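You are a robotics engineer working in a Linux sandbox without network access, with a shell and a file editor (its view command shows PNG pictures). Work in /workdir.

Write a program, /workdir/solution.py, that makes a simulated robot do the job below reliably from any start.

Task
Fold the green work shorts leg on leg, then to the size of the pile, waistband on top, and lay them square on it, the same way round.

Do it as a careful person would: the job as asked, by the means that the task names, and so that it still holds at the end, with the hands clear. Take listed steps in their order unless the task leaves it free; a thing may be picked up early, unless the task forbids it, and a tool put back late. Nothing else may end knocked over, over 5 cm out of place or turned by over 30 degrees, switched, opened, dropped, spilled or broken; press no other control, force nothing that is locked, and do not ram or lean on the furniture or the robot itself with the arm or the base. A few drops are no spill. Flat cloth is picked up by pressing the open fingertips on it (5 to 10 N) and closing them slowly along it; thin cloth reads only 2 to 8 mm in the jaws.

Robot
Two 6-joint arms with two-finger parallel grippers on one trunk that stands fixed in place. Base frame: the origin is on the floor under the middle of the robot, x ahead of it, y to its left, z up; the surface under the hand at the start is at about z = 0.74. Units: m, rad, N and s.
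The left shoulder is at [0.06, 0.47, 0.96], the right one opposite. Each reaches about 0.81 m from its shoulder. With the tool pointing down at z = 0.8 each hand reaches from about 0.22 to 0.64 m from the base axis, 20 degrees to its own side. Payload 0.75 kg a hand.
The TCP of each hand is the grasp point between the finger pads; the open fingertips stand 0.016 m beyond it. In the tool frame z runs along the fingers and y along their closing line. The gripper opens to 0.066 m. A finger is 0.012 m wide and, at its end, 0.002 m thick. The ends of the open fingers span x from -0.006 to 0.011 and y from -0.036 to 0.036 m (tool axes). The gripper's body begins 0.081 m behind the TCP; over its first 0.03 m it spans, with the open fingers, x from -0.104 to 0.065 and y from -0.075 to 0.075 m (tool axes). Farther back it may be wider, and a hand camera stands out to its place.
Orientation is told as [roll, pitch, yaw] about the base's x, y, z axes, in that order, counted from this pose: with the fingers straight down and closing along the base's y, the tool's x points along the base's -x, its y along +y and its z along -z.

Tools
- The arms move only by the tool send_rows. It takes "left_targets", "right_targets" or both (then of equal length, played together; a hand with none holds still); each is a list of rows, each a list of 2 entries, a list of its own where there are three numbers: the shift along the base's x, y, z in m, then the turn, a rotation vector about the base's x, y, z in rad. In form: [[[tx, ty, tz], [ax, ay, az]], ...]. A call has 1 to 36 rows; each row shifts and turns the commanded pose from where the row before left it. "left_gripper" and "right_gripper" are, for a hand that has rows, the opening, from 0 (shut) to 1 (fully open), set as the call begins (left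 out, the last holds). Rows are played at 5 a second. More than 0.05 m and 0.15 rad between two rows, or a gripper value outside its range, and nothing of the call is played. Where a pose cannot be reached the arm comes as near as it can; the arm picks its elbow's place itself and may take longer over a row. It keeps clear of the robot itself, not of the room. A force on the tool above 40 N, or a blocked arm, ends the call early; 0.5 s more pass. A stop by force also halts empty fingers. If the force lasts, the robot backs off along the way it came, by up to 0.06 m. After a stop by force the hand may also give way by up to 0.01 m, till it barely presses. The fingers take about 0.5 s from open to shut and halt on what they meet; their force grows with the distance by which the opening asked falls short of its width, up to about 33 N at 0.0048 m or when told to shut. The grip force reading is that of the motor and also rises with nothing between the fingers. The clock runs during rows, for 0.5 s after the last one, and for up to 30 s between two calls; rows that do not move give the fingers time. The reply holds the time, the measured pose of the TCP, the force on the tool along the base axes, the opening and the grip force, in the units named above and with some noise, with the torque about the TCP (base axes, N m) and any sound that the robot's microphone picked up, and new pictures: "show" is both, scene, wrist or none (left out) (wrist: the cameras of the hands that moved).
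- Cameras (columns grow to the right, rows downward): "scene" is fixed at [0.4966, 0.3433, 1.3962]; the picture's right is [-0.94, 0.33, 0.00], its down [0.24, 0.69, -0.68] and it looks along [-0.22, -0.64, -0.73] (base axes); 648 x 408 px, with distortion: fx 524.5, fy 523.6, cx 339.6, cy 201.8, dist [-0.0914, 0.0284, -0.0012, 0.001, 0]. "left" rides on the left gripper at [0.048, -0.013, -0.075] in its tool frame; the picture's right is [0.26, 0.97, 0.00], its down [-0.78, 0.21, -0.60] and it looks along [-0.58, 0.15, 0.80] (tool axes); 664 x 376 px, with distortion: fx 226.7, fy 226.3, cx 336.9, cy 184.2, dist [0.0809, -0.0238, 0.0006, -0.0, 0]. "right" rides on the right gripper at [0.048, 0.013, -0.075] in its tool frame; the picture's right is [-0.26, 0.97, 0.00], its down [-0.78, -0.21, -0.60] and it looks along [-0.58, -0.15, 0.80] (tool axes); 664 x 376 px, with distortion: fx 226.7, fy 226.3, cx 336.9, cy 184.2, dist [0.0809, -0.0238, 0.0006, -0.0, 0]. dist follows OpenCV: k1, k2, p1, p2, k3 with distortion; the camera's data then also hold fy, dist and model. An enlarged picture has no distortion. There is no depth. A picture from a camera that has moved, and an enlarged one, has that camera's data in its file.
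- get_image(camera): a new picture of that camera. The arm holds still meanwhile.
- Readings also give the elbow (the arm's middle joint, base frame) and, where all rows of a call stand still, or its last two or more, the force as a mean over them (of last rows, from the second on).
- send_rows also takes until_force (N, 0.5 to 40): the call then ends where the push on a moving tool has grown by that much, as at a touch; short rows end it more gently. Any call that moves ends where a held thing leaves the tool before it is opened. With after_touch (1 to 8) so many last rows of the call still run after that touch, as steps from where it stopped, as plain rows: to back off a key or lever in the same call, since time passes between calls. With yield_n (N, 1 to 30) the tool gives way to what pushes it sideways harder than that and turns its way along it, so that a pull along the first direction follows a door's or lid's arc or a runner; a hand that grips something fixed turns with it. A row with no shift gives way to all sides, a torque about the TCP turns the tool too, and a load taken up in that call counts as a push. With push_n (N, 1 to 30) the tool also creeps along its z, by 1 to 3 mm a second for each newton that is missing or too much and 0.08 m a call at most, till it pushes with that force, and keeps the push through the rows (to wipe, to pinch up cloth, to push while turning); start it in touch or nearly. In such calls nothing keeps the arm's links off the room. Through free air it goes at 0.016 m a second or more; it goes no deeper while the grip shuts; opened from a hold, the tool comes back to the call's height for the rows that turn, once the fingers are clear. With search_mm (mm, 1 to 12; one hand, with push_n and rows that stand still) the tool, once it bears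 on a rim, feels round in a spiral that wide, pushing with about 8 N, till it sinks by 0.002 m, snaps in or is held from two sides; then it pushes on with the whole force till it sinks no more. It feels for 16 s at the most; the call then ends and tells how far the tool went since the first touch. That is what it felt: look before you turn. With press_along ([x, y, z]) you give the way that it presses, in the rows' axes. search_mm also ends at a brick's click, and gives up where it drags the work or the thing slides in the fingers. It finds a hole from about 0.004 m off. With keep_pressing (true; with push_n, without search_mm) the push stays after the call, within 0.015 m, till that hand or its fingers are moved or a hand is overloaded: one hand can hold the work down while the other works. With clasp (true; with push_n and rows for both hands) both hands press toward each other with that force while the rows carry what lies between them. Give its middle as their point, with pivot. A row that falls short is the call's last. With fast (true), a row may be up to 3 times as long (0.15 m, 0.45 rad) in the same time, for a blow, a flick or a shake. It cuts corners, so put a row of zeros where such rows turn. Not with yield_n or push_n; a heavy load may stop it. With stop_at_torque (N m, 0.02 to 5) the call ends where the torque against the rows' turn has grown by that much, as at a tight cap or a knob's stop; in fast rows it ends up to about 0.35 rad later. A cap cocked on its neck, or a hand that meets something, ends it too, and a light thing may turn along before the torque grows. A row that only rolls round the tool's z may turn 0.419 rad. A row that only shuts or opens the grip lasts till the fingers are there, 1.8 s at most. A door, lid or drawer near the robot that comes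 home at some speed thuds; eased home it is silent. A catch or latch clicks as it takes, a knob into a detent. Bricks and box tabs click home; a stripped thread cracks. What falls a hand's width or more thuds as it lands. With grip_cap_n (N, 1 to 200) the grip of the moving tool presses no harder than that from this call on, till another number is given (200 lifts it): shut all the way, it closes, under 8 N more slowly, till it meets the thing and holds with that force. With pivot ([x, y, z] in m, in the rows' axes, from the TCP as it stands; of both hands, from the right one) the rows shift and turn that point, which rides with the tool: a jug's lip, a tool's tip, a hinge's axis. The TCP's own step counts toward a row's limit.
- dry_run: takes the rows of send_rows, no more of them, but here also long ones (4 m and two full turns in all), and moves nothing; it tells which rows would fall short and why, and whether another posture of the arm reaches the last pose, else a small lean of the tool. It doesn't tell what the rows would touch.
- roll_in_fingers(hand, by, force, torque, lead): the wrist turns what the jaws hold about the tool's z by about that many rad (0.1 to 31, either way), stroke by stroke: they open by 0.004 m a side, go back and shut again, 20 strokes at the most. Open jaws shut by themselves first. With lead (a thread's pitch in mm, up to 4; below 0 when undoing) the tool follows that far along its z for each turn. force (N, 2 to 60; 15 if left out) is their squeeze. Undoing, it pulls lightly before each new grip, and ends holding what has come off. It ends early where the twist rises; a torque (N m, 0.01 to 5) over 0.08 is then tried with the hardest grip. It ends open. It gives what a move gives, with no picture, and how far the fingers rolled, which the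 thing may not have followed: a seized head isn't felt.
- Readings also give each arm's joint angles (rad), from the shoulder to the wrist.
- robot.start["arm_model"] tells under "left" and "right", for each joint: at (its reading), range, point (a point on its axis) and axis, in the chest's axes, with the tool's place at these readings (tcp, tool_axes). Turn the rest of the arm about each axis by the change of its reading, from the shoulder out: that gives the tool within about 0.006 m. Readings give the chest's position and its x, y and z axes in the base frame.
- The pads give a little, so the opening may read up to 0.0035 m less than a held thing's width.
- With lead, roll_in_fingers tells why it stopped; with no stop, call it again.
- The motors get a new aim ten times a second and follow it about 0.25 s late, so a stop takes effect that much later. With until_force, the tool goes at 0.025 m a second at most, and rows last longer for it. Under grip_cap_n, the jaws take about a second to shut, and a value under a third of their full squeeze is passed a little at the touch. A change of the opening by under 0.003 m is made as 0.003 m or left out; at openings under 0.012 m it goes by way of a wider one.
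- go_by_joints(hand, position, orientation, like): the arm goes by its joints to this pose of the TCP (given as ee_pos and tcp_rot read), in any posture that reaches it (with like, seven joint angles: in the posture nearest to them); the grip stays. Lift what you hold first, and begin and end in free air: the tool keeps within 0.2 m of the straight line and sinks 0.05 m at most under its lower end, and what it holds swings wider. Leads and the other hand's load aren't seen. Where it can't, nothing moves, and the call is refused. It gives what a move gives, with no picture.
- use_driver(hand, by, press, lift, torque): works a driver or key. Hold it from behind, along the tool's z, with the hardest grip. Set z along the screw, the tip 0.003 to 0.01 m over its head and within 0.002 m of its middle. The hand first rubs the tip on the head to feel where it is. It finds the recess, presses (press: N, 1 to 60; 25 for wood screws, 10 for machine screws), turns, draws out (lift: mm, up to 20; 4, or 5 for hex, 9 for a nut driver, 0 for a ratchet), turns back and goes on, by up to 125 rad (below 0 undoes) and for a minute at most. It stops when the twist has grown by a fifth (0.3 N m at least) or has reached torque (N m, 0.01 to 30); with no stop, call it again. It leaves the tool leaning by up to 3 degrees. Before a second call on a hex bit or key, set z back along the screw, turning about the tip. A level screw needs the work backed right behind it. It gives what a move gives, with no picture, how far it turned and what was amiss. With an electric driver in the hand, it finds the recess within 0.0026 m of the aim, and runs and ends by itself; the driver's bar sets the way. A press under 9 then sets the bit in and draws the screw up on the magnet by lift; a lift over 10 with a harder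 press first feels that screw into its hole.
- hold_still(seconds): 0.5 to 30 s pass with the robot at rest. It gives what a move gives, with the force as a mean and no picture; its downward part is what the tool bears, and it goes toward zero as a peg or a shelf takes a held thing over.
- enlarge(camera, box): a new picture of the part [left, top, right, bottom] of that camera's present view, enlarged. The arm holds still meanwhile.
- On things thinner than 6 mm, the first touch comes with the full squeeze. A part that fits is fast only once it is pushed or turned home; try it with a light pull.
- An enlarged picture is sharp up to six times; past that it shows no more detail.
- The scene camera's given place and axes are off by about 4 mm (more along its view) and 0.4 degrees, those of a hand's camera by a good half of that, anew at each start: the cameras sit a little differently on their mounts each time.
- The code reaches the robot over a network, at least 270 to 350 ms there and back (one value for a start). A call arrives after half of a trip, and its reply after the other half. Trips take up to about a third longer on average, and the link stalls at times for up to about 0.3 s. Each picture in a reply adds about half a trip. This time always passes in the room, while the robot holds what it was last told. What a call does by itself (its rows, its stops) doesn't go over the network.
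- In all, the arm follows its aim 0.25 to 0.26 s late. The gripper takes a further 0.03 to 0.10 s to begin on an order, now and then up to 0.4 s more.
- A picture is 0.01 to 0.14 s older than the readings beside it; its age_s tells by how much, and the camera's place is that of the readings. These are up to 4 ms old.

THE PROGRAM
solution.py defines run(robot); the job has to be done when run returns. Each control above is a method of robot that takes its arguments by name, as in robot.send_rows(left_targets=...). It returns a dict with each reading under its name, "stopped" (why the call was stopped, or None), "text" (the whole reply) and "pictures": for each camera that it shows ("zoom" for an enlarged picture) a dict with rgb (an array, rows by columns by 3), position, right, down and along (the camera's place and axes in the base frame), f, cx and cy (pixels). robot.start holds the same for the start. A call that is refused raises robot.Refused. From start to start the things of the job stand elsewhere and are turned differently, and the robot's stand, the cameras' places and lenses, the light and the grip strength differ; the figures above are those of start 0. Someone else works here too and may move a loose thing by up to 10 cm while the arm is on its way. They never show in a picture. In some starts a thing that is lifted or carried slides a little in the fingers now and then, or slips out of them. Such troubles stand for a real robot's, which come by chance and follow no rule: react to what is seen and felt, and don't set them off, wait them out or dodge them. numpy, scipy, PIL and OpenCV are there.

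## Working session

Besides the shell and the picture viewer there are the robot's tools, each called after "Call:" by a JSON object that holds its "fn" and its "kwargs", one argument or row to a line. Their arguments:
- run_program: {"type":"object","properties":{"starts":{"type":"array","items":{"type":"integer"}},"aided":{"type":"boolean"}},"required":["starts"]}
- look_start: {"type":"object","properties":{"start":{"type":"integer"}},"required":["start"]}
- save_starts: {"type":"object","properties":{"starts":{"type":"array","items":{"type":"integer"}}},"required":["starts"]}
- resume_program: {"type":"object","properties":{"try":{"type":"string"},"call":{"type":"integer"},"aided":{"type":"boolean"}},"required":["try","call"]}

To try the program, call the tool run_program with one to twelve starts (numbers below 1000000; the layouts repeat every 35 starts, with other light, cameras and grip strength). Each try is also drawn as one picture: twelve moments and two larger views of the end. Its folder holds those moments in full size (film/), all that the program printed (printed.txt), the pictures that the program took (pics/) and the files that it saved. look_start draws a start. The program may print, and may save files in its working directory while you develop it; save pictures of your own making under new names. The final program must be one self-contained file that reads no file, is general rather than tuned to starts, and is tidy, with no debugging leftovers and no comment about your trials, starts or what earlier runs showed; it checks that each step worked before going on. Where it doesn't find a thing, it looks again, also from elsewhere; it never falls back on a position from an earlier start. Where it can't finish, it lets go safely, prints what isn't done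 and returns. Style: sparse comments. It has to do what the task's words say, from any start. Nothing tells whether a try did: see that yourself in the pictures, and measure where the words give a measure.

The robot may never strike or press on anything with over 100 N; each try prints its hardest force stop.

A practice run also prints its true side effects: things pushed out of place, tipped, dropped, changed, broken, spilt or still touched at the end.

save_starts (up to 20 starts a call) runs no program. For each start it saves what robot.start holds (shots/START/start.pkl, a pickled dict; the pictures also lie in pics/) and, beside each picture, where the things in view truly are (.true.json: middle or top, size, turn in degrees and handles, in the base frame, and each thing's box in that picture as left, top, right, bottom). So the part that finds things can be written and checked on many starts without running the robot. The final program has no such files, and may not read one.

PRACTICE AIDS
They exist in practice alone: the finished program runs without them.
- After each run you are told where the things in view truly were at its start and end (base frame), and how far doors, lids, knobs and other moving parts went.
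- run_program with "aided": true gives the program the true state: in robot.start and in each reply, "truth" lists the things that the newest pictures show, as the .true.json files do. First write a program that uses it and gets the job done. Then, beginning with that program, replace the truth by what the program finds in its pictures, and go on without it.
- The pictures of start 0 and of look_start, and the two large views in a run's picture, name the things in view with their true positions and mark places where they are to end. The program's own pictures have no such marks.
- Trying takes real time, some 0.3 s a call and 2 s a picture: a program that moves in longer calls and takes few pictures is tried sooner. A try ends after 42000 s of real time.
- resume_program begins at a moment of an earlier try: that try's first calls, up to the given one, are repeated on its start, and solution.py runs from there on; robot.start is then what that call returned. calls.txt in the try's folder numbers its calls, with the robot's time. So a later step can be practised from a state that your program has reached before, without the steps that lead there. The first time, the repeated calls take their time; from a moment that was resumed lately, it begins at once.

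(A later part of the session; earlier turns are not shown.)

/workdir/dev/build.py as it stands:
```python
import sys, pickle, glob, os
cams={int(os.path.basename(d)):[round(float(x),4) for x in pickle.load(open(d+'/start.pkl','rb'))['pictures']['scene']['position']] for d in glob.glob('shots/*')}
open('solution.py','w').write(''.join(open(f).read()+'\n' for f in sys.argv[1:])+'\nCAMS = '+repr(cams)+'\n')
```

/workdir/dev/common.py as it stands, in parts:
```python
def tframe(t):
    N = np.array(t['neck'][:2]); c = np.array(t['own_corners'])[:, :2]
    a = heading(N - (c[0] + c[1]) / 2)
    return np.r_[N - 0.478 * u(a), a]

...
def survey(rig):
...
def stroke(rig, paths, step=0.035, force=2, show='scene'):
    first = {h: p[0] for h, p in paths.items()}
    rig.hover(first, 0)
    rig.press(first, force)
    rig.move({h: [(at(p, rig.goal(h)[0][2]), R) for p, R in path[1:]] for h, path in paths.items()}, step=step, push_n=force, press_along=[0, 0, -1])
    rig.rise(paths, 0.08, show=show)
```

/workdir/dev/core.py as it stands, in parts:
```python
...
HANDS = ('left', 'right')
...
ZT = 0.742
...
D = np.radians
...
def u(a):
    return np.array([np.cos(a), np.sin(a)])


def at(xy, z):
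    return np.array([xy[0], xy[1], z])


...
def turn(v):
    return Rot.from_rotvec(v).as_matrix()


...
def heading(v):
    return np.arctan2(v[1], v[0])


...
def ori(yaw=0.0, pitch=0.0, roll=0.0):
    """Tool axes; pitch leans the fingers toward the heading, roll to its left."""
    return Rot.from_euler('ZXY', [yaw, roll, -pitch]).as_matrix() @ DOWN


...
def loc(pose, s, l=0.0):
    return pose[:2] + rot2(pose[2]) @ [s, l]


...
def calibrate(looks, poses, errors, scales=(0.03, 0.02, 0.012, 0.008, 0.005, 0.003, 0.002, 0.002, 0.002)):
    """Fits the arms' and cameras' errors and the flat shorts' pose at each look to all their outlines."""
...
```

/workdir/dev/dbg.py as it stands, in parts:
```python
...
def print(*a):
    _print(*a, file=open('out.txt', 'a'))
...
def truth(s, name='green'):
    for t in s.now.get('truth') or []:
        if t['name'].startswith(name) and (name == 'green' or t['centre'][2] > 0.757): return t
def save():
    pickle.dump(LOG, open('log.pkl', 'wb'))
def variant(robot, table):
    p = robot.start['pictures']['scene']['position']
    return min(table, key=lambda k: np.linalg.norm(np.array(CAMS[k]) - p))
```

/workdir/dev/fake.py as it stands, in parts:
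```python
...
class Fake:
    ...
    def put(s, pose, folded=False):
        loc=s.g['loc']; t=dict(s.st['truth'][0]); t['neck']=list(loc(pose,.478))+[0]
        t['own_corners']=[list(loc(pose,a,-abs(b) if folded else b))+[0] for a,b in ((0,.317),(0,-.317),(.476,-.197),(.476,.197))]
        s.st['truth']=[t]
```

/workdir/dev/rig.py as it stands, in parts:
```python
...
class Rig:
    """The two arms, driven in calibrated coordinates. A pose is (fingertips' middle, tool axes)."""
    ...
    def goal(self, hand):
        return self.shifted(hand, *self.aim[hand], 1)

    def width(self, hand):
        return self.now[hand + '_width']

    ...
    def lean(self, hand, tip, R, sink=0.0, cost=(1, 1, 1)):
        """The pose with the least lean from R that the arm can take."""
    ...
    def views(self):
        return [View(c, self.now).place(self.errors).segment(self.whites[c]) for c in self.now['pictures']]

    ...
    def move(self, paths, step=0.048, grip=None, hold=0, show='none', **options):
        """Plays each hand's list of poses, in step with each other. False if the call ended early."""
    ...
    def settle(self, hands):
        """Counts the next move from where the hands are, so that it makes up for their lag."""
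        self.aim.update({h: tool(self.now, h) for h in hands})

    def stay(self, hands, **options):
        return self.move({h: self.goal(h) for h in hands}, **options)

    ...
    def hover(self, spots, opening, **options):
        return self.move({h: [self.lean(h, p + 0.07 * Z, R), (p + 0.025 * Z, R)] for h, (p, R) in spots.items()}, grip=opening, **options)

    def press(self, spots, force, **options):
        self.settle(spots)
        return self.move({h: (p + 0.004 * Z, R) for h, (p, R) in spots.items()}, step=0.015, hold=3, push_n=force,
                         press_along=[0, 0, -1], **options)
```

View /workdir/dev/o.png

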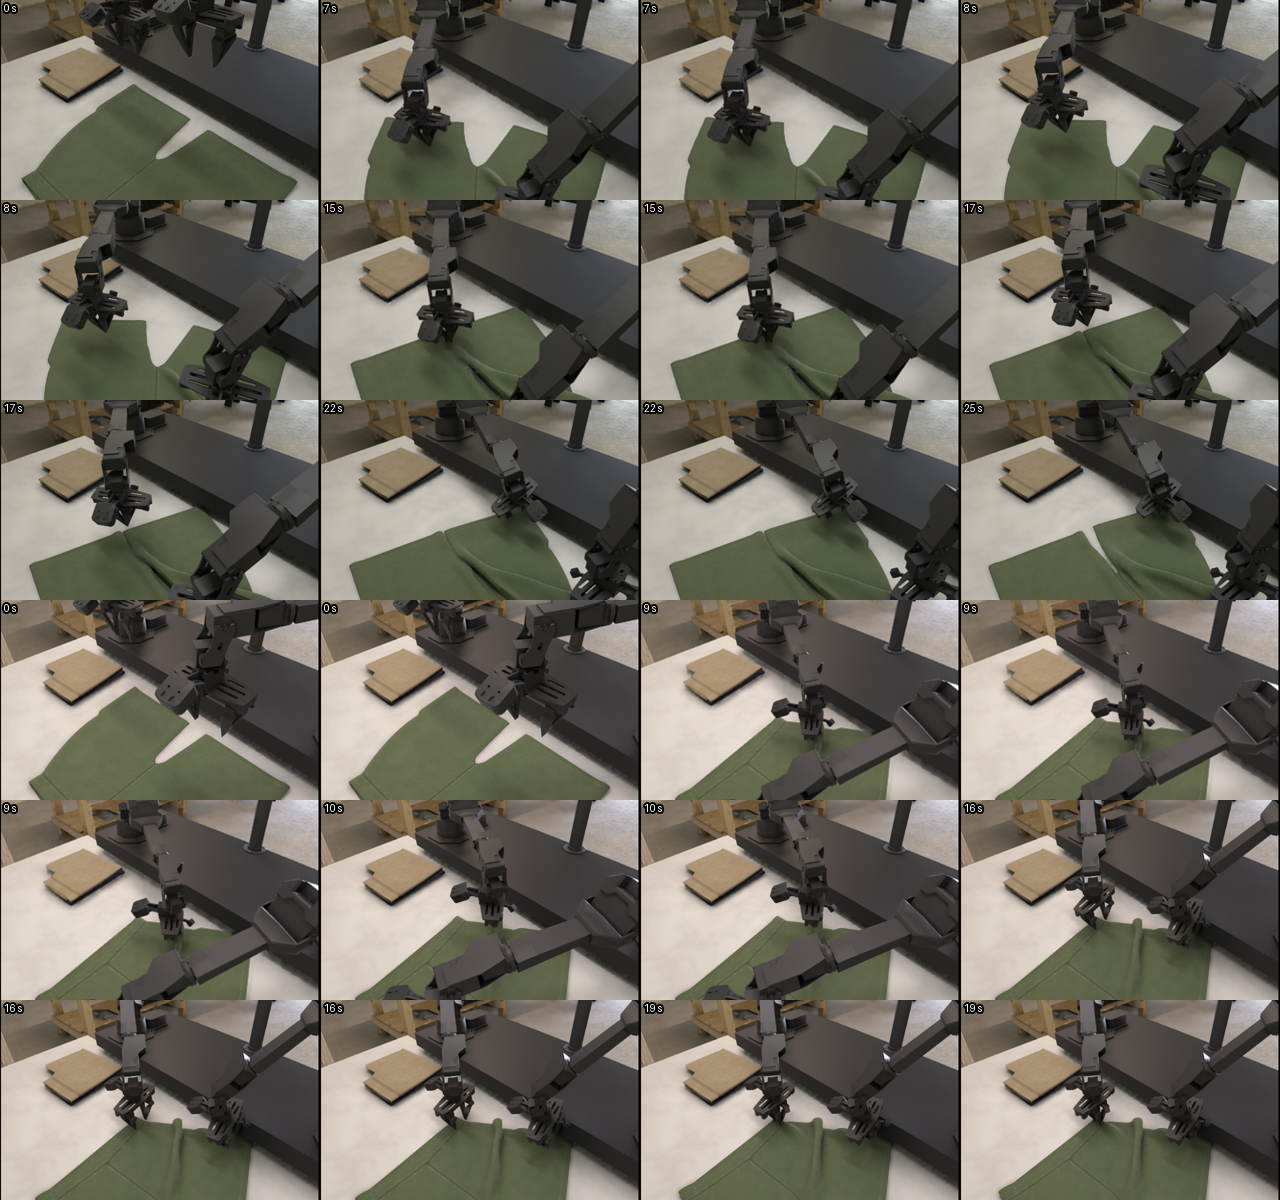

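View /workdir/dev/o2.png

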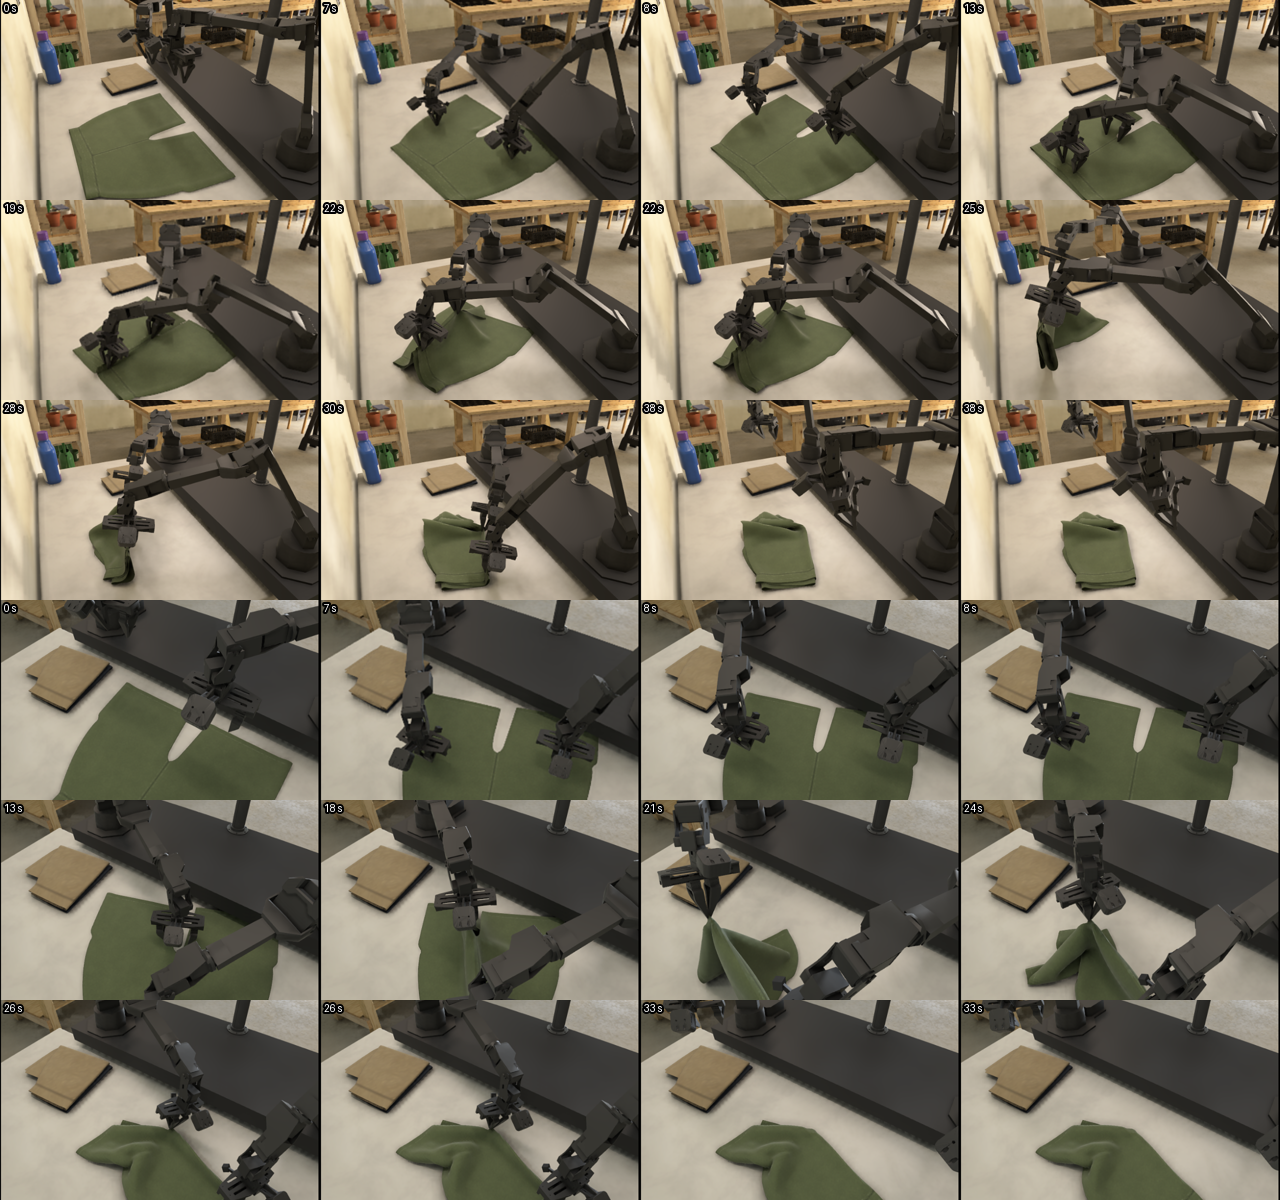

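```bash
cd /workdir; cat > dev/e10.py <<'E'
PUSH = dict(press_along=[0, 0, -1])

def level(rig, spots, force):
    for k in range(2):
        off = {h: np.arcsin(R[2, 1]) - np.arcsin(rig.pose(h)[1][2, 1]) for h, (p, R) in spots.items()}
        if max(map(abs, off.values())) < D(0.45): break
        rig.move({h: (rig.goal(h)[0], rig.goal(h)[1] @ turn([-1.2 * off[h], 0, 0])) for h in spots}, hold=1, push_n=force, **PUSH)

def pinch(rig, spots, force=8, opening=1.0, to=0.0, near=False):
    if near: rig.move({h: (p + 0.025 * Z, R) for h, (p, R) in spots.items()}, grip=opening, show='wrist')
    else: rig.hover(spots, opening, show='wrist')
    rig.press(spots, force)
    level(rig, spots, force)
    rig.stay(spots, grip=to, show='wrist')

def overlap(rig, pose, V):
    R = ori(pose[2]); kind, way, o = V['kind'], V['way'], V['o']
    c = V.get('c', 0.08)
    stroke(rig, {h: [rig.lean(h, at(loc(pose, 0.11, g * l), ZT), R, 0.02) for l in (0.122 + c / 2, 0.122)] for h, g in zip(HANDS, (1, -1))}, step=0.015)
    rig.move({'left': rig.lean('left', at(loc(pose, 0.44), 0.86), R)}, grip=1)
    R2 = ori(pose[2] + (np.pi / 2 if way == 'pleat' else 0))
    s = 0.042 if way == 'pleat' else 0.033
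    spot = lambda l, z=0.0: {'right': rig.lean('right', at(loc(pose, s, l), ZT + z), R2, 0.02, (20, 1, 1))}
    if kind == 'close':
        pinch(rig, {'right': (at(loc(pose, 0.033, -0.003), ZT), R)}, to=V['to'])
        p, C = rig.goal('right')
        rig.move({'right': (p + 0.035 * Z, C)})
        rig.move({'right': (p + 0.07 * Z, C)}, grip=o)
        rig.move({'right': (p + 0.07 * Z, R2)})
        pinch(rig, spot(-0.002, 0.003), opening=o, near=True)
    elif kind == 'carry':
        inset = 0.014 if way == 'pleat' else 0.033 * o + 0.008
        pinch(rig, spot(-0.005 - inset), opening=o)
        p, C = rig.goal('right')
        rig.move({'right': [(p + 0.045 * Z, C), (at(loc(pose, s, inset), p[2] + 0.045), C)]}, step=0.03, show='wrist')
        rig.press(spot(inset, 0.003), 3)
        rig.stay(['right'], grip=o, show='wrist')
        rig.stay(['right'], hold=2, push_n=8, **PUSH)
        level(rig, spot(inset), 8)
        rig.stay(['right'], grip=0, show='wrist')
    else:
        pinch(rig, spot(-0.002, 0.003), opening=o)
    print('== hem', rig.width('right'))

def span_pose(rig, M, g, z, span, home, keep, roll=0.0):
    """Both hands on a level line; home holds each hand's (side, yaw offset, lean at the pinch)."""
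    return {h: rig.lean(h, at(M + k * span * u(g), z), turn(roll * at(u(g), 0)) @ ori(g + f) @ turn(keep * v), 0.01) for h, (k, f, v) in home.items()}

def grips(rig, first, second, offsets):
    A, B = rig.pose(first)[0][:2], rig.pose(second)[0][:2]
    g = heading(B - A)
    home = {h: (k, offsets[h], Rot.from_matrix(ori(g + offsets[h]).T @ rig.goal(h)[1]).as_rotvec()) for h, k in ((first, -0.5), (second, 0.5))}
    return (A + B) / 2, g, np.linalg.norm(B - A), home

P = lambda seq: {h: [q[h] for q in seq] for h in HANDS}

def fold1(rig, pose, V):
    overlap(rig, pose, V)
    pinch(rig, {'left': rig.lean('left', at(loc(pose, 0.44), ZT), ori(pose[2]), 0.025, (20, 1, 1))})
    M0, g0, span, home = grips(rig, 'right', 'left', {'left': 0, 'right': np.pi / 2 if V['way'] == 'pleat' else 0})
    span += 0.002
    g1 = D(82); M1 = np.array([0.258, -0.18]) + span / 2 * u(g1); Mh = M1 + 0.32 * u(g1 - np.pi / 2)
    up = [span_pose(rig, M0 + (Mh - M0) * k**1.5, g0 + (g1 - g0) * k**1.5, ZT + 0.32 * min(1, 1.25 * k), span, home, 1 - k) for k in np.linspace(0, 1, 11)[1:]]
    rig.move(P(up[:3]), show='both')
    print('== lifted', rig.width('right'))
    if min(rig.width(h) for h in HANDS) < 0.001:
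        return None
    rig.move(P(up[3:]), show='both')
    down = [span_pose(rig, Mh + (M1 - Mh) * k, g1, ZT + 0.01 + 0.28 * (1 - k**1.15), span, home, 0, D(10) * k) for k in np.linspace(0, 1, 9)[1:]]
    rig.move(P(down), show='wrist')
    H = rig.pose('right')[0][:2]
    rig.stay(HANDS, grip=0.8 if V['way'] != 'pleat' else {'left': 0.8, 'right': V['o']})
    rig.move({'left': [(rig.goal('left')[0] + 0.08 * Z, rig.goal('left')[1]), rig.lean('left', np.array([0.32, 0.2, 0.98]), ori(D(-45), D(-15)))],
              'right': [(rig.goal('right')[0] + 0.08 * Z, rig.goal('right')[1]), rig.lean('right', np.array([0.36, -0.2, 0.98]), ori(D(30), D(-15)))]}, show='both')
    return H

def fold2(rig, H, pile, V):
    t = truth(rig); c = np.array(t['own_corners'])[:, :2]; N = np.array(t['neck'][:2])
    a = heading(N - (H + 0.02 * u(D(172))))
    pose = np.r_[N - 0.48 * u(a), a]
    s_out = 0.207 + 0.55 * (((c[0] + c[1]) / 2 - pose[:2]) @ u(a)) * 0.85
    A, B = loc(pose, 0.207, -0.03), loc(pose, s_out, -0.252)
    g = heading(B - A); print('== fold2', pose, s_out)
    rig.move({'left': [rig.lean('left', np.array([0.3, 0.15, 0.93]), ori(D(-110))), rig.lean('left', at(A + [0, 0.04], 0.85), ori(g - np.pi))],
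              'right': rig.lean('right', at(B - [0, 0.05], 0.86), ori(g, 0.2))}, grip=1)
    spots = {'left': rig.lean('left', at(A, ZT + 0.002), ori(g - np.pi, D(-6)), 0.02, (20, 1, 1)), 'right': rig.lean('right', at(B, ZT + 0.002), ori(g), 0.02, (20, 1, 1))}
    pinch(rig, spots, 7)
    if min(rig.width(h) for h in HANDS) < 0.001: return
    M0, g0, span, home = grips(rig, 'left', 'right', {'left': -np.pi, 'right': 0})
    span += 0.002
    g1 = D(-40); M1 = np.array([0.285, -0.06]) + span / 2 * u(g1); Mh = M1 + 0.23 * u(g1 + np.pi / 2)
    up = [span_pose(rig, M0 + (Mh - M0) * k**1.5, g0 + (g1 - g0) * k**1.5, ZT + 0.225 * min(1, 1.25 * k), span, home, 1 - k) for k in np.linspace(0, 1, 9)[1:]]
    rig.move(P(up), show='both')
    down = [span_pose(rig, Mh + (M1 - Mh) * k, g1, ZT + 0.02 + 0.165 * (1 - k**1.2), span, home, 0) for k in np.linspace(0, 1, 9)[1:]]
    rig.move(P(down), show='both')
    rig.stay(['left'], grip=0.8)
    p, R = rig.goal('left')
    rig.move({'left': [(p + 0.1 * Z, R), rig.lean('left', np.array([0.3, 0.0, 0.98]), ori(D(-140))), rig.lean('left', np.array([0.36, 0.0, 1.0]), ori(D(-80), D(-15)))], 'right': rig.goal('right')}, grip={'left': 1, 'right': 0}, show='both')
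    diag, Lt = D(49), 0.24
    a0, a1 = g1 + np.pi / 2, pile[2]
    H0, H1 = rig.goal('right')[0][:2], loc(pile, -0.119, -0.097)
    A0, A1 = H0 + Lt * u(a0 + diag), H1 + Lt * u(a1 + diag)
    d = np.linalg.norm(A1 - A0); T0, T1 = -d * u(a0 + diag), -d * u(a1 + diag)
    path = []
    for k in np.linspace(0, 1, 17)[1:]:
        A = (2*k**3 - 3*k*k + 1) * A0 + (k**3 - 2*k*k + k) * T0 + (3*k*k - 2*k**3) * A1 + (k**3 - k*k) * T1
        T = (6*k*k - 6*k) * (A0 - A1) + (3*k*k - 4*k + 1) * T0 + (3*k*k - 2*k) * T1
        path.append(rig.lean('right', at(A + Lt * T / np.linalg.norm(T), np.interp(k, [0, 0.06, 0.6, 1], [0.79, 0.825, 0.825, 0.795])), ori(heading(-T) - diag - np.pi / 2)))
    for i in range(0, 16, 4):
        rig.move({'right': path[i:i + 4], 'left': rig.goal('left')}, show='both', step=0.035)
    rig.stay(['right'], grip=0.8)
    p, R = rig.goal('right')
    rig.move({'right': [(p + 0.1 * Z, R), rig.lean('right', np.array([0.33, -0.48, 1.03]), ori(0, -0.4))], 'left': rig.goal('left')}, grip=1, show='both')

def run(robot):
    table = {1: dict(kind='close', way='side', o=0.7, to=0), 36: dict(kind='close', way='side', o=1.0, to=0), 71: dict(kind='close', way='side', o=0.55, to=0.25),
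             106: dict(kind='close', way='pleat', o=0.7, to=0.45), 141: dict(kind='close', way='pleat', o=0.7, to=0.1),
             176: dict(kind='carry', way='side', o=0.7), 211: dict(kind='carry', way='side', o=0.55), 246: dict(kind='carry', way='pleat', o=0.7), 281: dict(kind='carry', way='pleat', o=0.55),
             316: dict(kind='push', way='side', o=0.7, c=0.14), 351: dict(kind='push', way='pleat', o=0.7, c=0.125), 386: dict(kind='push', way='side', o=1.0, c=0.11)}
    V = table[variant(robot, table)]; print(V)
    rig = Rig(robot)
    try:
        pose = survey(rig)
        slide(rig, pose, np.array([0.232, 0.02, D(22)]))
        pose = tframe(truth(rig))
        rig.settle(HANDS); rig.stay(HANDS, show='wrist')
        pose = calibrate([rig.views()], [pose], rig.errors)[1][0] if V.get('see') else pose
        H = fold1(rig, pose, V)
        if H is not None:
            fold2(rig, H, np.array([0.356, -0.491, D(8)]), V)
    finally:
        save()
E
sed -i "/rig.settle(HANDS); rig.stay(HANDS, show='wrist')/d; /V.get('see')/d" dev/e10.py
python3 dev/build.py dev/core.py dev/rig.py dev/dbg.py dev/common.py dev/e10.py
cat > /tmp/f3.py <<'E'
import sys; sys.path.insert(0,'dev')
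from fake import *
g={}; exec(open('solution.py').read(),g)
V=len(sys.argv)==2
g['save']=lambda:None; g['print']=lambda *a:print(*a) if str(a[0]).startswith(('==','{')) or (V and not str(a[0]).startswith('    T')) else None
o1,o2=g['slide'],g['fold2']
def slide(rig,a,b): o1(rig,a,b); rig.robot.put(b)
def fold2(rig,*a): rig.robot.put(np.array([0.235,-0.21,np.radians(82)]),True); o2(rig,*a)
g['slide']=slide; g['fold2']=fold2
for s in sys.argv[1:]: f=Fake(g,s); g['run'](f); print(f.t)
E
python3 /tmp/f3.py 1 141 176 246 316 2>&1 | cut -c1-160 | head -60; python3 /tmp/f3.py 246 | sed -n '/== hem/,$p' | cut -c1-60 | head -60
```

```text
{'kind': 'close', 'way': 'side', 'o': 0.7, 'to': 0}
   !! hands 0.21889120085187647
== hem 0.004
== lifted 0.004
   !! left [0.6446 0.1939 0.949 ] [ 34.6  24.5 -13.9] [0.0048 0.     0.     0.     0.     0.     0.     0.    ]
   !! left [0.6447 0.1967 0.9782] [ 38.3  22.8 -18. ] [0.0058 0.     0.     0.     0.     0.     0.     0.    ]
   !! left [0.644  0.199  1.0063] [ 42.5  19.9 -22.5] [0.0067 0.     0.     0.     0.     0.     0.     0.    ]
   !! left [0.6418 0.1994 1.0329] [ 47.3  17.6 -26.5] [0.0072 0.     0.     0.     0.     0.     0.     0.    ]
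   !! left [0.6389 0.1989 1.0589] [ 52.8  13.9 -30.6] [0.008 0.    0.    0.    0.    0.    0.    0.   ]
   !! left [0.6354 0.1976 1.0843] [ 59.3   8.7 -34.4] [0.0087 0.     0.     0.     0.     0.     0.     0.    ]
   !! left [0.6311 0.1931 1.0845] [ 68.1   1.1 -34.5] [0.009 0.    0.    0.    0.    0.    0.    0.   ]
   !! left [0.6263 0.187  1.0844] [ 76.7  -6.  -33.4] [0.0089 0.     0.     0.     0.     0.     0.     0.    ]
   !! left [0.6211 0.1797 1.0842] [ 84.7 -12.6 -31.5] [0.0086 0.     0.     0.     0.     0.     0.     0.    ]
   !! right [ 0.4745 -0.1642  1.0814] [62.4  2.2 -2.9] [0.0091 0.     0.     0.     0.     0.     0.     0.    ]
   !! right [ 0.5072 -0.1847  1.0819] [68.   5.4 -5.4] [0.0091 0.     0.     0.     0.     0.     0.     0.    ]
   !! right [ 0.5396 -0.2032  1.0818] [73.4  8.  -9.5] [0.0093 0.     0.     0.     0.     0.     0.     0.    ]
   !! right [ 0.5718 -0.2201  1.0816] [ 78.5   9.8 -14.6] [0.0094 0.     0.     0.     0.     0.     0.     0.    ]
   !! left [0.6033 0.182  1.0575] [ 83.4 -10.7 -23.8] [0.0079 0.     0.     0.     0.     0.     0.     0.    ]
   !! left [0.5856 0.1842 1.0306] [ 82.4  -9.1 -16.1] [0.0076 0.     0.     0.     0.     0.     0.     0.    ]
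   !! left [0.5631 0.1864 1.0119] [81.5 -5.5 -9.1] [0.0074 0.     0.     0.     0.     0.     0.     0.    ]
   !! right [ 0.554  -0.2165  1.0541] [79.3  5.2 -8.5] [0.0085 0.     0.     0.     0.     0.     0.     0.    ]
   !! right [ 0.5362 -0.2128  1.0264] [79.7  0.8 -2.4] [0.0078 0.     0.     0.     0.     0.     0.     0.    ]
== fold2 [ 0.2332 -0.2118  1.428 ] 0.20840288029734705
   !! right [ 0.5654 -0.0365  0.954 ] [-22.8  17.   24.7] [0.0047 0.     0.     0.     0.     0.     0.     0.    ]
   !! right [ 0.5756 -0.0357  0.9749] [-26.6  15.5  29.9] [0.0053 0.     0.     0.     0.     0.     0.     0.    ]
   !! right [ 0.5834 -0.0348  0.9825] [-30.   13.6  33.5] [0.0055 0.     0.     0.     0.     0.     0.     0.    ]
   !! right [ 0.591  -0.0333  0.9841] [-33.7  12.1  36.4] [0.0051 0.     0.     0.     0.     0.     0.     0.    ]
   !! right [ 0.5986 -0.0315  0.9837] [-37.7  10.4  39. ] [0.0048 0.     0.     0.     0.     0.     0.     0.    ]
   !! right [ 0.5745 -0.062   0.9236] [-40.5   5.2  23.9] [0.0041 0.     0.     0.     0.     0.     0.     0.    ]
80.70000000000002
{'kind': 'close', 'way': 'pleat', 'o': 0.7, 'to': 0.1}
== hem 0.004
== lifted 0.004
   !! left [0.6451 0.1923 0.9179] [ 31.2  24.9 -10.5] [0.004 0.    0.    0.    0.    0.    0.    0.   ]
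   !! left [0.6459 0.195  0.948 ] [ 34.5  23.6 -14.4] [0.0048 0.     0.     0.     0.     0.     0.     0.    ]
   !! left [0.6459 0.1971 0.9768] [ 38.2  22.  -18.5] [0.0057 0.     0.     0.     0.     0.     0.     0.    ]
   !! left [0.645  0.1983 1.0046] [ 42.3  20.2 -22.5] [0.0066 0.     0.     0.     0.     0.     0.     0.    ]
   !! left [0.6428 0.1981 1.0311] [ 46.9  17.9 -26.6] [0.0071 0.     0.     0.     0.     0.     0.     0.    ]
   !! left [0.64   0.1971 1.0569] [ 52.4  13.9 -30.7] [0.008 0.    0.    0.    0.    0.    0.    0.   ]
   !! left [0.6366 0.1953 1.082 ] [ 59.1   7.8 -34.7] [0.0085 0.     0.     0.     0.     0.     0.     0.    ]
   !! left [0.6321 0.19   1.0842] [ 68.    0.7 -35. ] [0.0088 0.     0.     0.     0.     0.     0.     0.    ]
   !! left [0.6271 0.183  1.0841] [ 76.6  -6.2 -34. ] [0.0089 0.     0.     0.     0.     0.     0.     0.    ]
   !! left [0.6218 0.1748 1.0839] [ 84.8 -12.7 -32.1] [0.0086 0.     0.     0.     0.     0.     0.     0.    ]
   !! right [ 0.4746 -0.1635  1.0826] [152.   -3.4  -2.8] [0.0078 0.     0.     0.     0.     0.     0.     0.    ]
   !! right [ 0.5071 -0.1852  1.0849] [158.1  -6.2  -5.3] [0.0093 0.     0.     0.     0.     0.     0.     0.    ]
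   !! right [ 0.5398 -0.2052  1.0846] [164.5 -10.1  -7.7] [0.0093 0.     0.     0.     0.     0.     0.     0.    ]
   !! right [ 0.5721 -0.2233  1.0842] [170.9 -14.8  -9.6] [0.0095 0.     0.     0.     0.     0.     0.     0.    ]
   !! left [0.6035 0.1769 1.0569] [ 83.3  -9.9 -24.7] [0.008 0.    0.    0.    0.    0.    0.    0.   ]
   !! left [0.5854 0.1788 1.0299] [ 82.2  -7.4 -17.3] [0.0078 0.     0.     0.     0.     0.     0.     0.    ]
   !! left [0.5628 0.1814 1.0111] [81.5 -5.1 -9.8] [0.0075 0.     0.     0.     0.     0.     0.     0.    ]
   !! right [ 0.554  -0.2196  1.0568] [170.   -8.6  -5.2] [0.0086 0.     0.     0.     0.     0.     0.     0.    ]
   !! right [ 0.536  -0.2158  1.0292] [169.6  -2.4  -0.7] [0.0075 0.     0.     0.     0.     0.     0.     0.    ]
== fold2 [ 0.2332 -0.2118  1.428 ] 0.20839958188433846
   !! right [ 0.569  -0.0374  0.9582] [-22.4  18.   25.3] [0.0048 0.     0.     0.     0.     0.     0.     0.    ]
   !! right [ 0.5789 -0.0366  0.9787] [-26.   16.8  30.5] [0.0054 0.     0.     0.     0.     0.     0.     0.    ]
   !! right [ 0.5865 -0.0357  0.9862] [-29.3  15.1  33.9] [0.0055 0.     0.     0.     0.     0.     0.     0.    ]
   !! right [ 0.5944 -0.0344  0.988 ] [-33.4  12.4  37.1] [0.0054 0.     0.     0.     0.     0.     0.     0.    ]
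   !! right [ 0.6024 -0.0329  0.9875] [-38.1   9.   40.1] [0.0054 0.     0.     0.     0.     0.     0.     0.    ]
   !! right [ 0.591  -0.0464  0.952 ] [-39.    8.3  32.2] [0.004 0.    0.    0.    0.    0.    0.    0.   ]
   !! right [ 0.5778 -0.0628  0.9273] [-40.2   6.4  24.6] [0.0041 0.     0.     0.     0.     0.     0.     0.    ]
== hem 0.004
[19 hover<pinch] t=34.3 wall=0  
    l [0.64  0.185 0.775] [22.  31.3 -0.1] err [ 0. -0.  8.]
[20 press<pinch] t=36.2 wall=0  
    l [0.64  0.185 0.746] [22.  31.3 -0.1] err [ 0. -0.  0.]
[21 stay<pinch] t=37.3 wall=0  
    l [0.64  0.185 0.746] [22.  31.3 -0.1] err [ 0. -0.  8.]
[22 fold1<run] t=39.0 wall=0  
    l [0.65  0.194 0.87 ] [28.7 25.7 -6.4] err [ 0. -0.  8.]
    r [ 0.304 -0.007  0.87 ] [121.6   3.    0. ] err [0. 0. 
== lifted 0.004
   !! left [0.6483 0.1972 0.9487] [ 34.   24.3 -14.3] [0.004
   !! left [0.6483 0.1993 0.9777] [ 37.7  23.2 -18.3] [0.005
   !! left [0.6475 0.2008 1.0055] [ 41.7  21.3 -22.4] [0.006
   !! left [0.6453 0.2007 1.032 ] [ 46.5  18.4 -26.8] [0.007
   !! left [0.6423 0.1997 1.0578] [ 52.1  14.3 -31. ] [0.008
   !! left [0.6386 0.1976 1.0829] [ 58.6   9.  -34.9] [0.008
   !! left [0.6338 0.1922 1.0847] [ 67.6   1.6 -35.2] [0.008
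   !! left [0.6284 0.1849 1.0845] [ 76.4  -5.7 -34.3] [0.008
   !! left [0.6227 0.1763 1.0843] [ 84.7 -12.4 -32.3] [0.008
   !! right [ 0.4697 -0.1587  1.0833] [151.7  -1.9  -3.2] [0
   !! right [ 0.503  -0.1813  1.0851] [157.8  -5.   -5.8] [0
   !! right [ 0.5364 -0.202   1.0848] [164.2  -9.2  -8. ] [0
   !! right [ 0.5696 -0.2209  1.0844] [170.7 -14.4  -9.7] [0
[23 fold1<run] t=41.9 wall=0  
    l [0.631 0.172 1.07 ] [ 85.4 -11.8 -31.7] err [ 0. -0.  
    r [ 0.575 -0.225  1.07 ] [173.  -12.2  -8.9] err [0. 0. 
   !! left [0.6047 0.1784 1.0575] [ 83.3 -10.1 -24.8] [0.008
   !! left [0.5867 0.1805 1.0305] [ 82.3  -8.1 -17.2] [0.007
   !! left [0.564  0.1829 1.0117] [81.5 -5.2 -9.9] [0.0075 0
   !! right [ 0.5517 -0.2172  1.0571] [169.8  -8.1  -5.4] [0
   !! right [ 0.5338 -0.2135  1.0296] [169.4  -1.9  -1. ] [0
[24 fold1<run] t=45.0 wall=0  
    l [0.314 0.216 0.76 ] [82.  0. 10.] err [ 0. -0.  8.] [ 
    r [ 0.258 -0.18   0.76 ] [172.  10.  -0.] err [0. 0. 8.]
[25 stay<fold1] t=46.1 wall=0  
    l [0.314 0.216 0.76 ] [82.  0. 10.] err [ 0. -0.  8.] [ 
    r [ 0.258 -0.18   0.76 ] [172.  10.  -0.] err [0. 0. 8.]
[26 fold1<run] t=50.8 wall=0  
    l [0.32  0.2   0.988] [-45. -15.   0.] err [ 0. -0.  8.]
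    r [ 0.36  -0.2    0.988] [ 30. -15.   0.] err [0. 0. 8.]
== fold2 [ 0.2332 -0.2118  1.4281] 0.2083978447508822
[27 fold2<fold2] t=55.3 wall=0  
    l [0.292 0.029 0.858] [172.2  -0.   -0. ] err [ 0. -0.  
    r [ 0.512 -0.091  0.868] [-7.8 11.4  0. ] err [0. 0. 8.]
[28 hover<pinch] t=56.8 wall=0  
    l [ 0.292 -0.011  0.777] [172.2   0.1  -0. ] err [ 0. -0
    r [ 0.512 -0.041  0.777] [-7.8 19.   0.1] err [0. 0. 8.]
[29 press<pinch] t=58.7 wall=0  
    l [ 0.292 -0.011  0.748] [172.2   0.1  -0. ] err [ 0. -0
    r [ 0.512 -0.041  0.748] [-7.8 19.   0.1] err [0. 0. 0.]
[30 stay<pinch] t=59.8 wall=0  
    l [ 0.292 -0.011  0.748] [172.2   0.1  -0. ] err [ 0. -0
    r [ 0.512 -0.041  0.748] [-7.8 19.   0.1] err [0. 0. 8.]
   !! right [ 0.5537 -0.0355  0.9237] [-19.3  17.2  19.2] [0
   !! right [ 0.566 -0.035  0.958] [-23.1  17.   25.5] [0.00
   !! right [ 0.576  -0.0343  0.9788] [-26.8  15.6  30.7] [0
   !! right [ 0.5835 -0.0334  0.9863] [-30.1  13.8  34. ] [0
   !! right [ 0.5916 -0.0322  0.9883] [-34.7  10.1  37.3] [0
   !! right [ 0.5999 -0.0308  0.9877] [-40.1   5.2  40.4] [0
```

```bash
cd /workdir; sed -i 's/@ turn(keep \* v), 0.01) for h/@ turn(keep * v), 0.01 if z < 0.8 else -0.005) for h/' dev/e10.py; python3 dev/build.py dev/core.py dev/rig.py dev/dbg.py dev/common.py dev/e10.py; python3 /tmp/f3.py 1 141 176 246 316 2>&1 | cut -c1-120 | grep -v '^==' | head -24
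```

```text
{'kind': 'close', 'way': 'side', 'o': 0.7, 'to': 0}
   !! hands 0.21889120085187647
80.70000000000002
{'kind': 'close', 'way': 'pleat', 'o': 0.7, 'to': 0.1}
83.30000000000003
{'kind': 'carry', 'way': 'side', 'o': 0.7}
80.80000000000003
{'kind': 'carry', 'way': 'pleat', 'o': 0.7}
82.60000000000002
{'kind': 'push', 'way': 'side', 'o': 0.7, 'c': 0.14}
73.70000000000002
```

Call:
{"fn": "run_program", "kwargs": {
  "starts": [1,36,71,106,141,176,211,246,281,316,351,386],
  "aided": true
}}

```text
start 1: the program ran to its end; ended at 108 s after 43 calls; force stops 0; side effects: none; picture: runs/015_start1/film.png
truly, at the start (base frame, m): green work shorts middle [0.468, 0.079, 0.743], its own corners (two of the hem, then the upper outer ends) [[0.223, 0.39, 0.746], [0.238, -0.244, 0.746], [0.714, -0.114, 0.747], [0.704, 0.279, 0.751]], the middle of its top edge [0.71, 0.085, 0.742], 100% lying open; folded work shorts middle [0.356, -0.491, 0.764], turned -82.0 degrees
truly, at the end (base frame, m): green work shorts middle [0.344, -0.439, 0.781], its own corners (two of the hem, then the upper outer ends) [[0.432, -0.575, 0.789], [0.415, -0.578, 0.773], [0.503, -0.501, 0.787], [0.508, -0.481, 0.77]], the middle of its top edge [0.498, -0.308, 0.788], 31% lying open; folded work shorts middle [0.356, -0.491, 0.764], turned -82.0 degrees; folded work shorts middle [0.338, -0.49, 0.748], turned -84.0 degrees

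start 36: the program ran to its end; ended at 75 s after 32 calls; force stops 0; side effects: ws shorts is still touched; picture: runs/015_start36/film.png
truly, at the start (base frame, m): green work shorts middle [0.468, 0.079, 0.743], its own corners (two of the hem, then the upper outer ends) [[0.223, 0.39, 0.746], [0.238, -0.244, 0.746], [0.714, -0.114, 0.747], [0.704, 0.279, 0.751]], the middle of its top edge [0.71, 0.085, 0.742], 100% lying open
truly, at the end (base frame, m): green work shorts middle [0.376, 0.013, 0.747], its own corners (two of the hem, then the upper outer ends) [[0.495, -0.217, 0.741], [0.508, -0.229, 0.75], [0.468, 0.218, 0.76], [0.451, 0.226, 0.746]], the middle of its top edge [0.279, 0.243, 0.759], 44% lying open

start 71: the program ran to its end; ended at 106 s after 44 calls; force stops 0; side effects: none; picture: runs/015_start71/film.png
truly, at the start (base frame, m): green work shorts middle [0.468, 0.079, 0.743], its own corners (two of the hem, then the upper outer ends) [[0.223, 0.39, 0.746], [0.238, -0.244, 0.746], [0.714, -0.113, 0.747], [0.704, 0.279, 0.751]], the middle of its top edge [0.71, 0.085, 0.742], 100% lying open; folded work shorts middle [0.356, -0.491, 0.764], turned -82.0 degrees; folded work shorts middle [0.338, -0.49, 0.748], turned -84.0 degrees
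truly, at the end (base frame, m): green work shorts middle [0.354, -0.411, 0.778], its own corners (two of the hem, then the upper outer ends) [[0.492, -0.517, 0.778], [0.437, -0.558, 0.774], [0.504, -0.451, 0.773], [0.516, -0.384, 0.744]], the middle of its top edge [0.466, -0.261, 0.771], 32% lying open; folded work shorts middle [0.356, -0.491, 0.764], turned -82.0 degrees; folded work shorts middle [0.338, -0.49, 0.748], turned -84.0 degrees

start 106: the program ran to its end; ended at 103 s after 42 calls; force stops 0; side effects: none; picture: runs/015_start106/film.png
truly, at the start (base frame, m): green work shorts middle [0.468, 0.079, 0.743], its own corners (two of the hem, then the upper outer ends) [[0.223, 0.39, 0.746], [0.238, -0.244, 0.746], [0.714, -0.114, 0.747], [0.704, 0.279, 0.751]], the middle of its top edge [0.71, 0.085, 0.742], 100% lying open; folded work shorts middle [0.356, -0.491, 0.764], turned -82.0 degrees
truly, at the end (base frame, m): green work shorts middle [0.353, -0.415, 0.778], its own corners (two of the hem, then the upper outer ends) [[0.487, -0.509, 0.779], [0.444, -0.571, 0.774], [0.501, -0.483, 0.776], [0.514, -0.403, 0.764]], the middle of its top edge [0.482, -0.291, 0.779], 32% lying open; folded work shorts middle [0.356, -0.491, 0.764], turned -82.0 degrees; folded work shorts middle [0.338, -0.49, 0.748], turned -84.0 degrees

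start 141: the program ran to its end; ended at 104 s after 46 calls; force stops 0; side effects: none; picture: runs/015_start141/film.png
truly, at the start (base frame, m): green work shorts middle [0.468, 0.079, 0.743], its own corners (two of the hem, then the upper outer ends) [[0.223, 0.39, 0.746], [0.238, -0.244, 0.746], [0.714, -0.114, 0.747], [0.704, 0.279, 0.751]], the middle of its top edge [0.71, 0.085, 0.742], 100% lying open; folded work shorts middle [0.356, -0.491, 0.764], turned -82.0 degrees; folded work shorts middle [0.338, -0.49, 0.748], turned -84.0 degrees
truly, at the end (base frame, m): green work shorts middle [0.355, -0.416, 0.779], its own corners (two of the hem, then the upper outer ends) [[0.493, -0.452, 0.781], [0.422, -0.588, 0.774], [0.501, -0.496, 0.777], [0.504, -0.396, 0.742]], the middle of its top edge [0.49, -0.302, 0.781], 33% lying open; folded work shorts middle [0.356, -0.491, 0.764], turned -82.0 degrees; folded work shorts middle [0.338, -0.49, 0.748], turned -84.0 degrees

start 176: the program ran to its end; ended at 104 s after 43 calls; force stops 0; side effects: none; picture: runs/015_start176/film.png
truly, at the start (base frame, m): green work shorts middle [0.468, 0.079, 0.743], its own corners (two of the hem, then the upper outer ends) [[0.223, 0.39, 0.746], [0.238, -0.244, 0.746], [0.714, -0.114, 0.747], [0.704, 0.279, 0.751]], the middle of its top edge [0.71, 0.085, 0.742], 100% lying open; folded work shorts middle [0.356, -0.491, 0.764], turned -82.0 degrees; folded work shorts middle [0.338, -0.49, 0.748], turned -84.0 degrees
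truly, at the end (base frame, m): green work shorts middle [0.365, -0.447, 0.778], its own corners (two of the hem, then the upper outer ends) [[0.409, -0.552, 0.778], [0.494, -0.329, 0.747], [0.447, -0.556, 0.781], [0.544, -0.52, 0.746]], the middle of its top edge [0.524, -0.377, 0.786], 37% lying open; folded work shorts middle [0.356, -0.491, 0.764], turned -82.0 degrees; folded work shorts middle [0.338, -0.49, 0.748], turned -84.0 degrees

start 211: the program ran to its end; ended at 102 s after 44 calls; force stops 0; side effects: none; picture: runs/015_start211/film.png
truly, at the start (base frame, m): green work shorts middle [0.468, 0.079, 0.743], its own corners (two of the hem, then the upper outer ends) [[0.223, 0.39, 0.746], [0.238, -0.244, 0.746], [0.714, -0.113, 0.747], [0.704, 0.279, 0.751]], the middle of its top edge [0.71, 0.085, 0.742], 100% lying open; folded work shorts middle [0.356, -0.491, 0.764], turned -82.0 degrees; folded work shorts middle [0.338, -0.49, 0.748], turned -84.0 degrees
truly, at the end (base frame, m): green work shorts middle [0.367, -0.447, 0.779], its own corners (two of the hem, then the upper outer ends) [[0.424, -0.521, 0.776], [0.386, -0.334, 0.741], [0.385, -0.58, 0.793], [0.519, -0.563, 0.747]], the middle of its top edge [0.518, -0.434, 0.779], 35% lying open; folded work shorts middle [0.343, -0.503, 0.764], turned -85.0 degrees; folded work shorts middle [0.325, -0.503, 0.748], turned -87.0 degrees

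start 246: the program ran to its end; ended at 104 s after 42 calls; force stops 0; side effects: none; picture: runs/015_start246/film.png
truly, at the start (base frame, m): green work shorts middle [0.468, 0.079, 0.743], its own corners (two of the hem, then the upper outer ends) [[0.223, 0.39, 0.746], [0.238, -0.244, 0.746], [0.714, -0.113, 0.747], [0.704, 0.279, 0.751]], the middle of its top edge [0.71, 0.085, 0.742], 100% lying open; folded work shorts middle [0.356, -0.491, 0.764], turned -82.0 degrees
truly, at the end (base frame, m): green work shorts middle [0.332, -0.48, 0.783], its own corners (two of the hem, then the upper outer ends) [[0.312, -0.475, 0.789], [0.449, -0.538, 0.773], [0.464, -0.553, 0.788], [0.517, -0.529, 0.768]], the middle of its top edge [0.488, -0.37, 0.79], 32% lying open; folded work shorts middle [0.356, -0.491, 0.764], turned -82.0 degrees; folded work shorts middle [0.338, -0.49, 0.748], turned -84.0 degrees

start 281: the program ran to its end; ended at 108 s after 43 calls; force stops 0; side effects: none; picture: runs/015_start281/film.png
truly, at the start (base frame, m): green work shorts middle [0.468, 0.079, 0.743], its own corners (two of the hem, then the upper outer ends) [[0.223, 0.39, 0.746], [0.238, -0.244, 0.746], [0.714, -0.114, 0.747], [0.704, 0.279, 0.751]], the middle of its top edge [0.71, 0.085, 0.742], 100% lying open; folded work shorts middle [0.356, -0.491, 0.764], turned -82.0 degrees; folded work shorts middle [0.338, -0.49, 0.748], turned -84.0 degrees
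truly, at the end (base frame, m): green work shorts middle [0.334, -0.461, 0.783], its own corners (two of the hem, then the upper outer ends) [[0.364, -0.475, 0.785], [0.43, -0.482, 0.774], [0.457, -0.541, 0.774], [0.52, -0.489, 0.772]], the middle of its top edge [0.476, -0.36, 0.806], 30% lying open; folded work shorts middle [0.356, -0.491, 0.764], turned -82.0 degrees; folded work shorts middle [0.338, -0.49, 0.748], turned -84.0 degrees

start 316: the program ran to its end; ended at 89 s after 37 calls; force stops 0; side effects: none; picture: runs/015_start316/film.png
truly, at the start (base frame, m): green work shorts middle [0.468, 0.079, 0.743], its own corners (two of the hem, then the upper outer ends) [[0.223, 0.39, 0.746], [0.238, -0.244, 0.746], [0.714, -0.114, 0.747], [0.704, 0.279, 0.751]], the middle of its top edge [0.71, 0.085, 0.742], 100% lying open; folded work shorts middle [0.356, -0.491, 0.764], turned -82.0 degrees; folded work shorts middle [0.338, -0.49, 0.748], turned -84.0 degrees
truly, at the end (base frame, m): green work shorts middle [0.338, -0.446, 0.782], its own corners (two of the hem, then the upper outer ends) [[0.43, -0.57, 0.791], [0.415, -0.587, 0.774], [0.499, -0.505, 0.786], [0.498, -0.468, 0.77]], the middle of its top edge [0.491, -0.314, 0.792], 31% lying open; folded work shorts middle [0.356, -0.491, 0.764], turned -82.0 degrees; folded work shorts middle [0.338, -0.49, 0.748], turned -84.0 degrees

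start 351: the program ran to its end; ended at 97 s after 38 calls; force stops 0; side effects: none; picture: runs/015_start351/film.png
truly, at the start (base frame, m): green work shorts middle [0.468, 0.079, 0.743], its own corners (two of the hem, then the upper outer ends) [[0.223, 0.39, 0.746], [0.238, -0.244, 0.746], [0.714, -0.114, 0.747], [0.704, 0.279, 0.751]], the middle of its top edge [0.71, 0.085, 0.742], 100% lying open; folded work shorts middle [0.356, -0.491, 0.764], turned -82.0 degrees
truly, at the end (base frame, m): green work shorts middle [0.351, -0.391, 0.774], its own corners (two of the hem, then the upper outer ends) [[0.373, -0.299, 0.741], [0.426, -0.404, 0.774], [0.457, -0.515, 0.772], [0.493, -0.256, 0.743]], the middle of its top edge [0.46, -0.329, 0.759], 30% lying open; folded work shorts middle [0.309, -0.549, 0.764], turned -89.0 degrees; folded work shorts middle [0.3, -0.542, 0.748], turned -92.0 degrees

start 386: the program ran to its end; ended at 99 s after 37 calls; force stops 0; side effects: none; picture: runs/015_start386/film.png
truly, at the start (base frame, m): green work shorts middle [0.468, 0.079, 0.743], its own corners (two of the hem, then the upper outer ends) [[0.223, 0.39, 0.746], [0.238, -0.244, 0.746], [0.714, -0.114, 0.747], [0.704, 0.279, 0.751]], the middle of its top edge [0.71, 0.085, 0.742], 100% lying open; folded work shorts middle [0.356, -0.491, 0.764], turned -82.0 degrees; folded work shorts middle [0.338, -0.49, 0.748], turned -84.0 degrees
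truly, at the end (base frame, m): green work shorts middle [0.337, -0.446, 0.782], its own corners (two of the hem, then the upper outer ends) [[0.419, -0.574, 0.797], [0.414, -0.584, 0.773], [0.499, -0.506, 0.789], [0.498, -0.489, 0.774]], the middle of its top edge [0.492, -0.318, 0.791], 30% lying open; folded work shorts middle [0.356, -0.491, 0.764], turned -82.0 degrees; folded work shorts middle [0.338, -0.49, 0.748], turned -84.0 degrees
```

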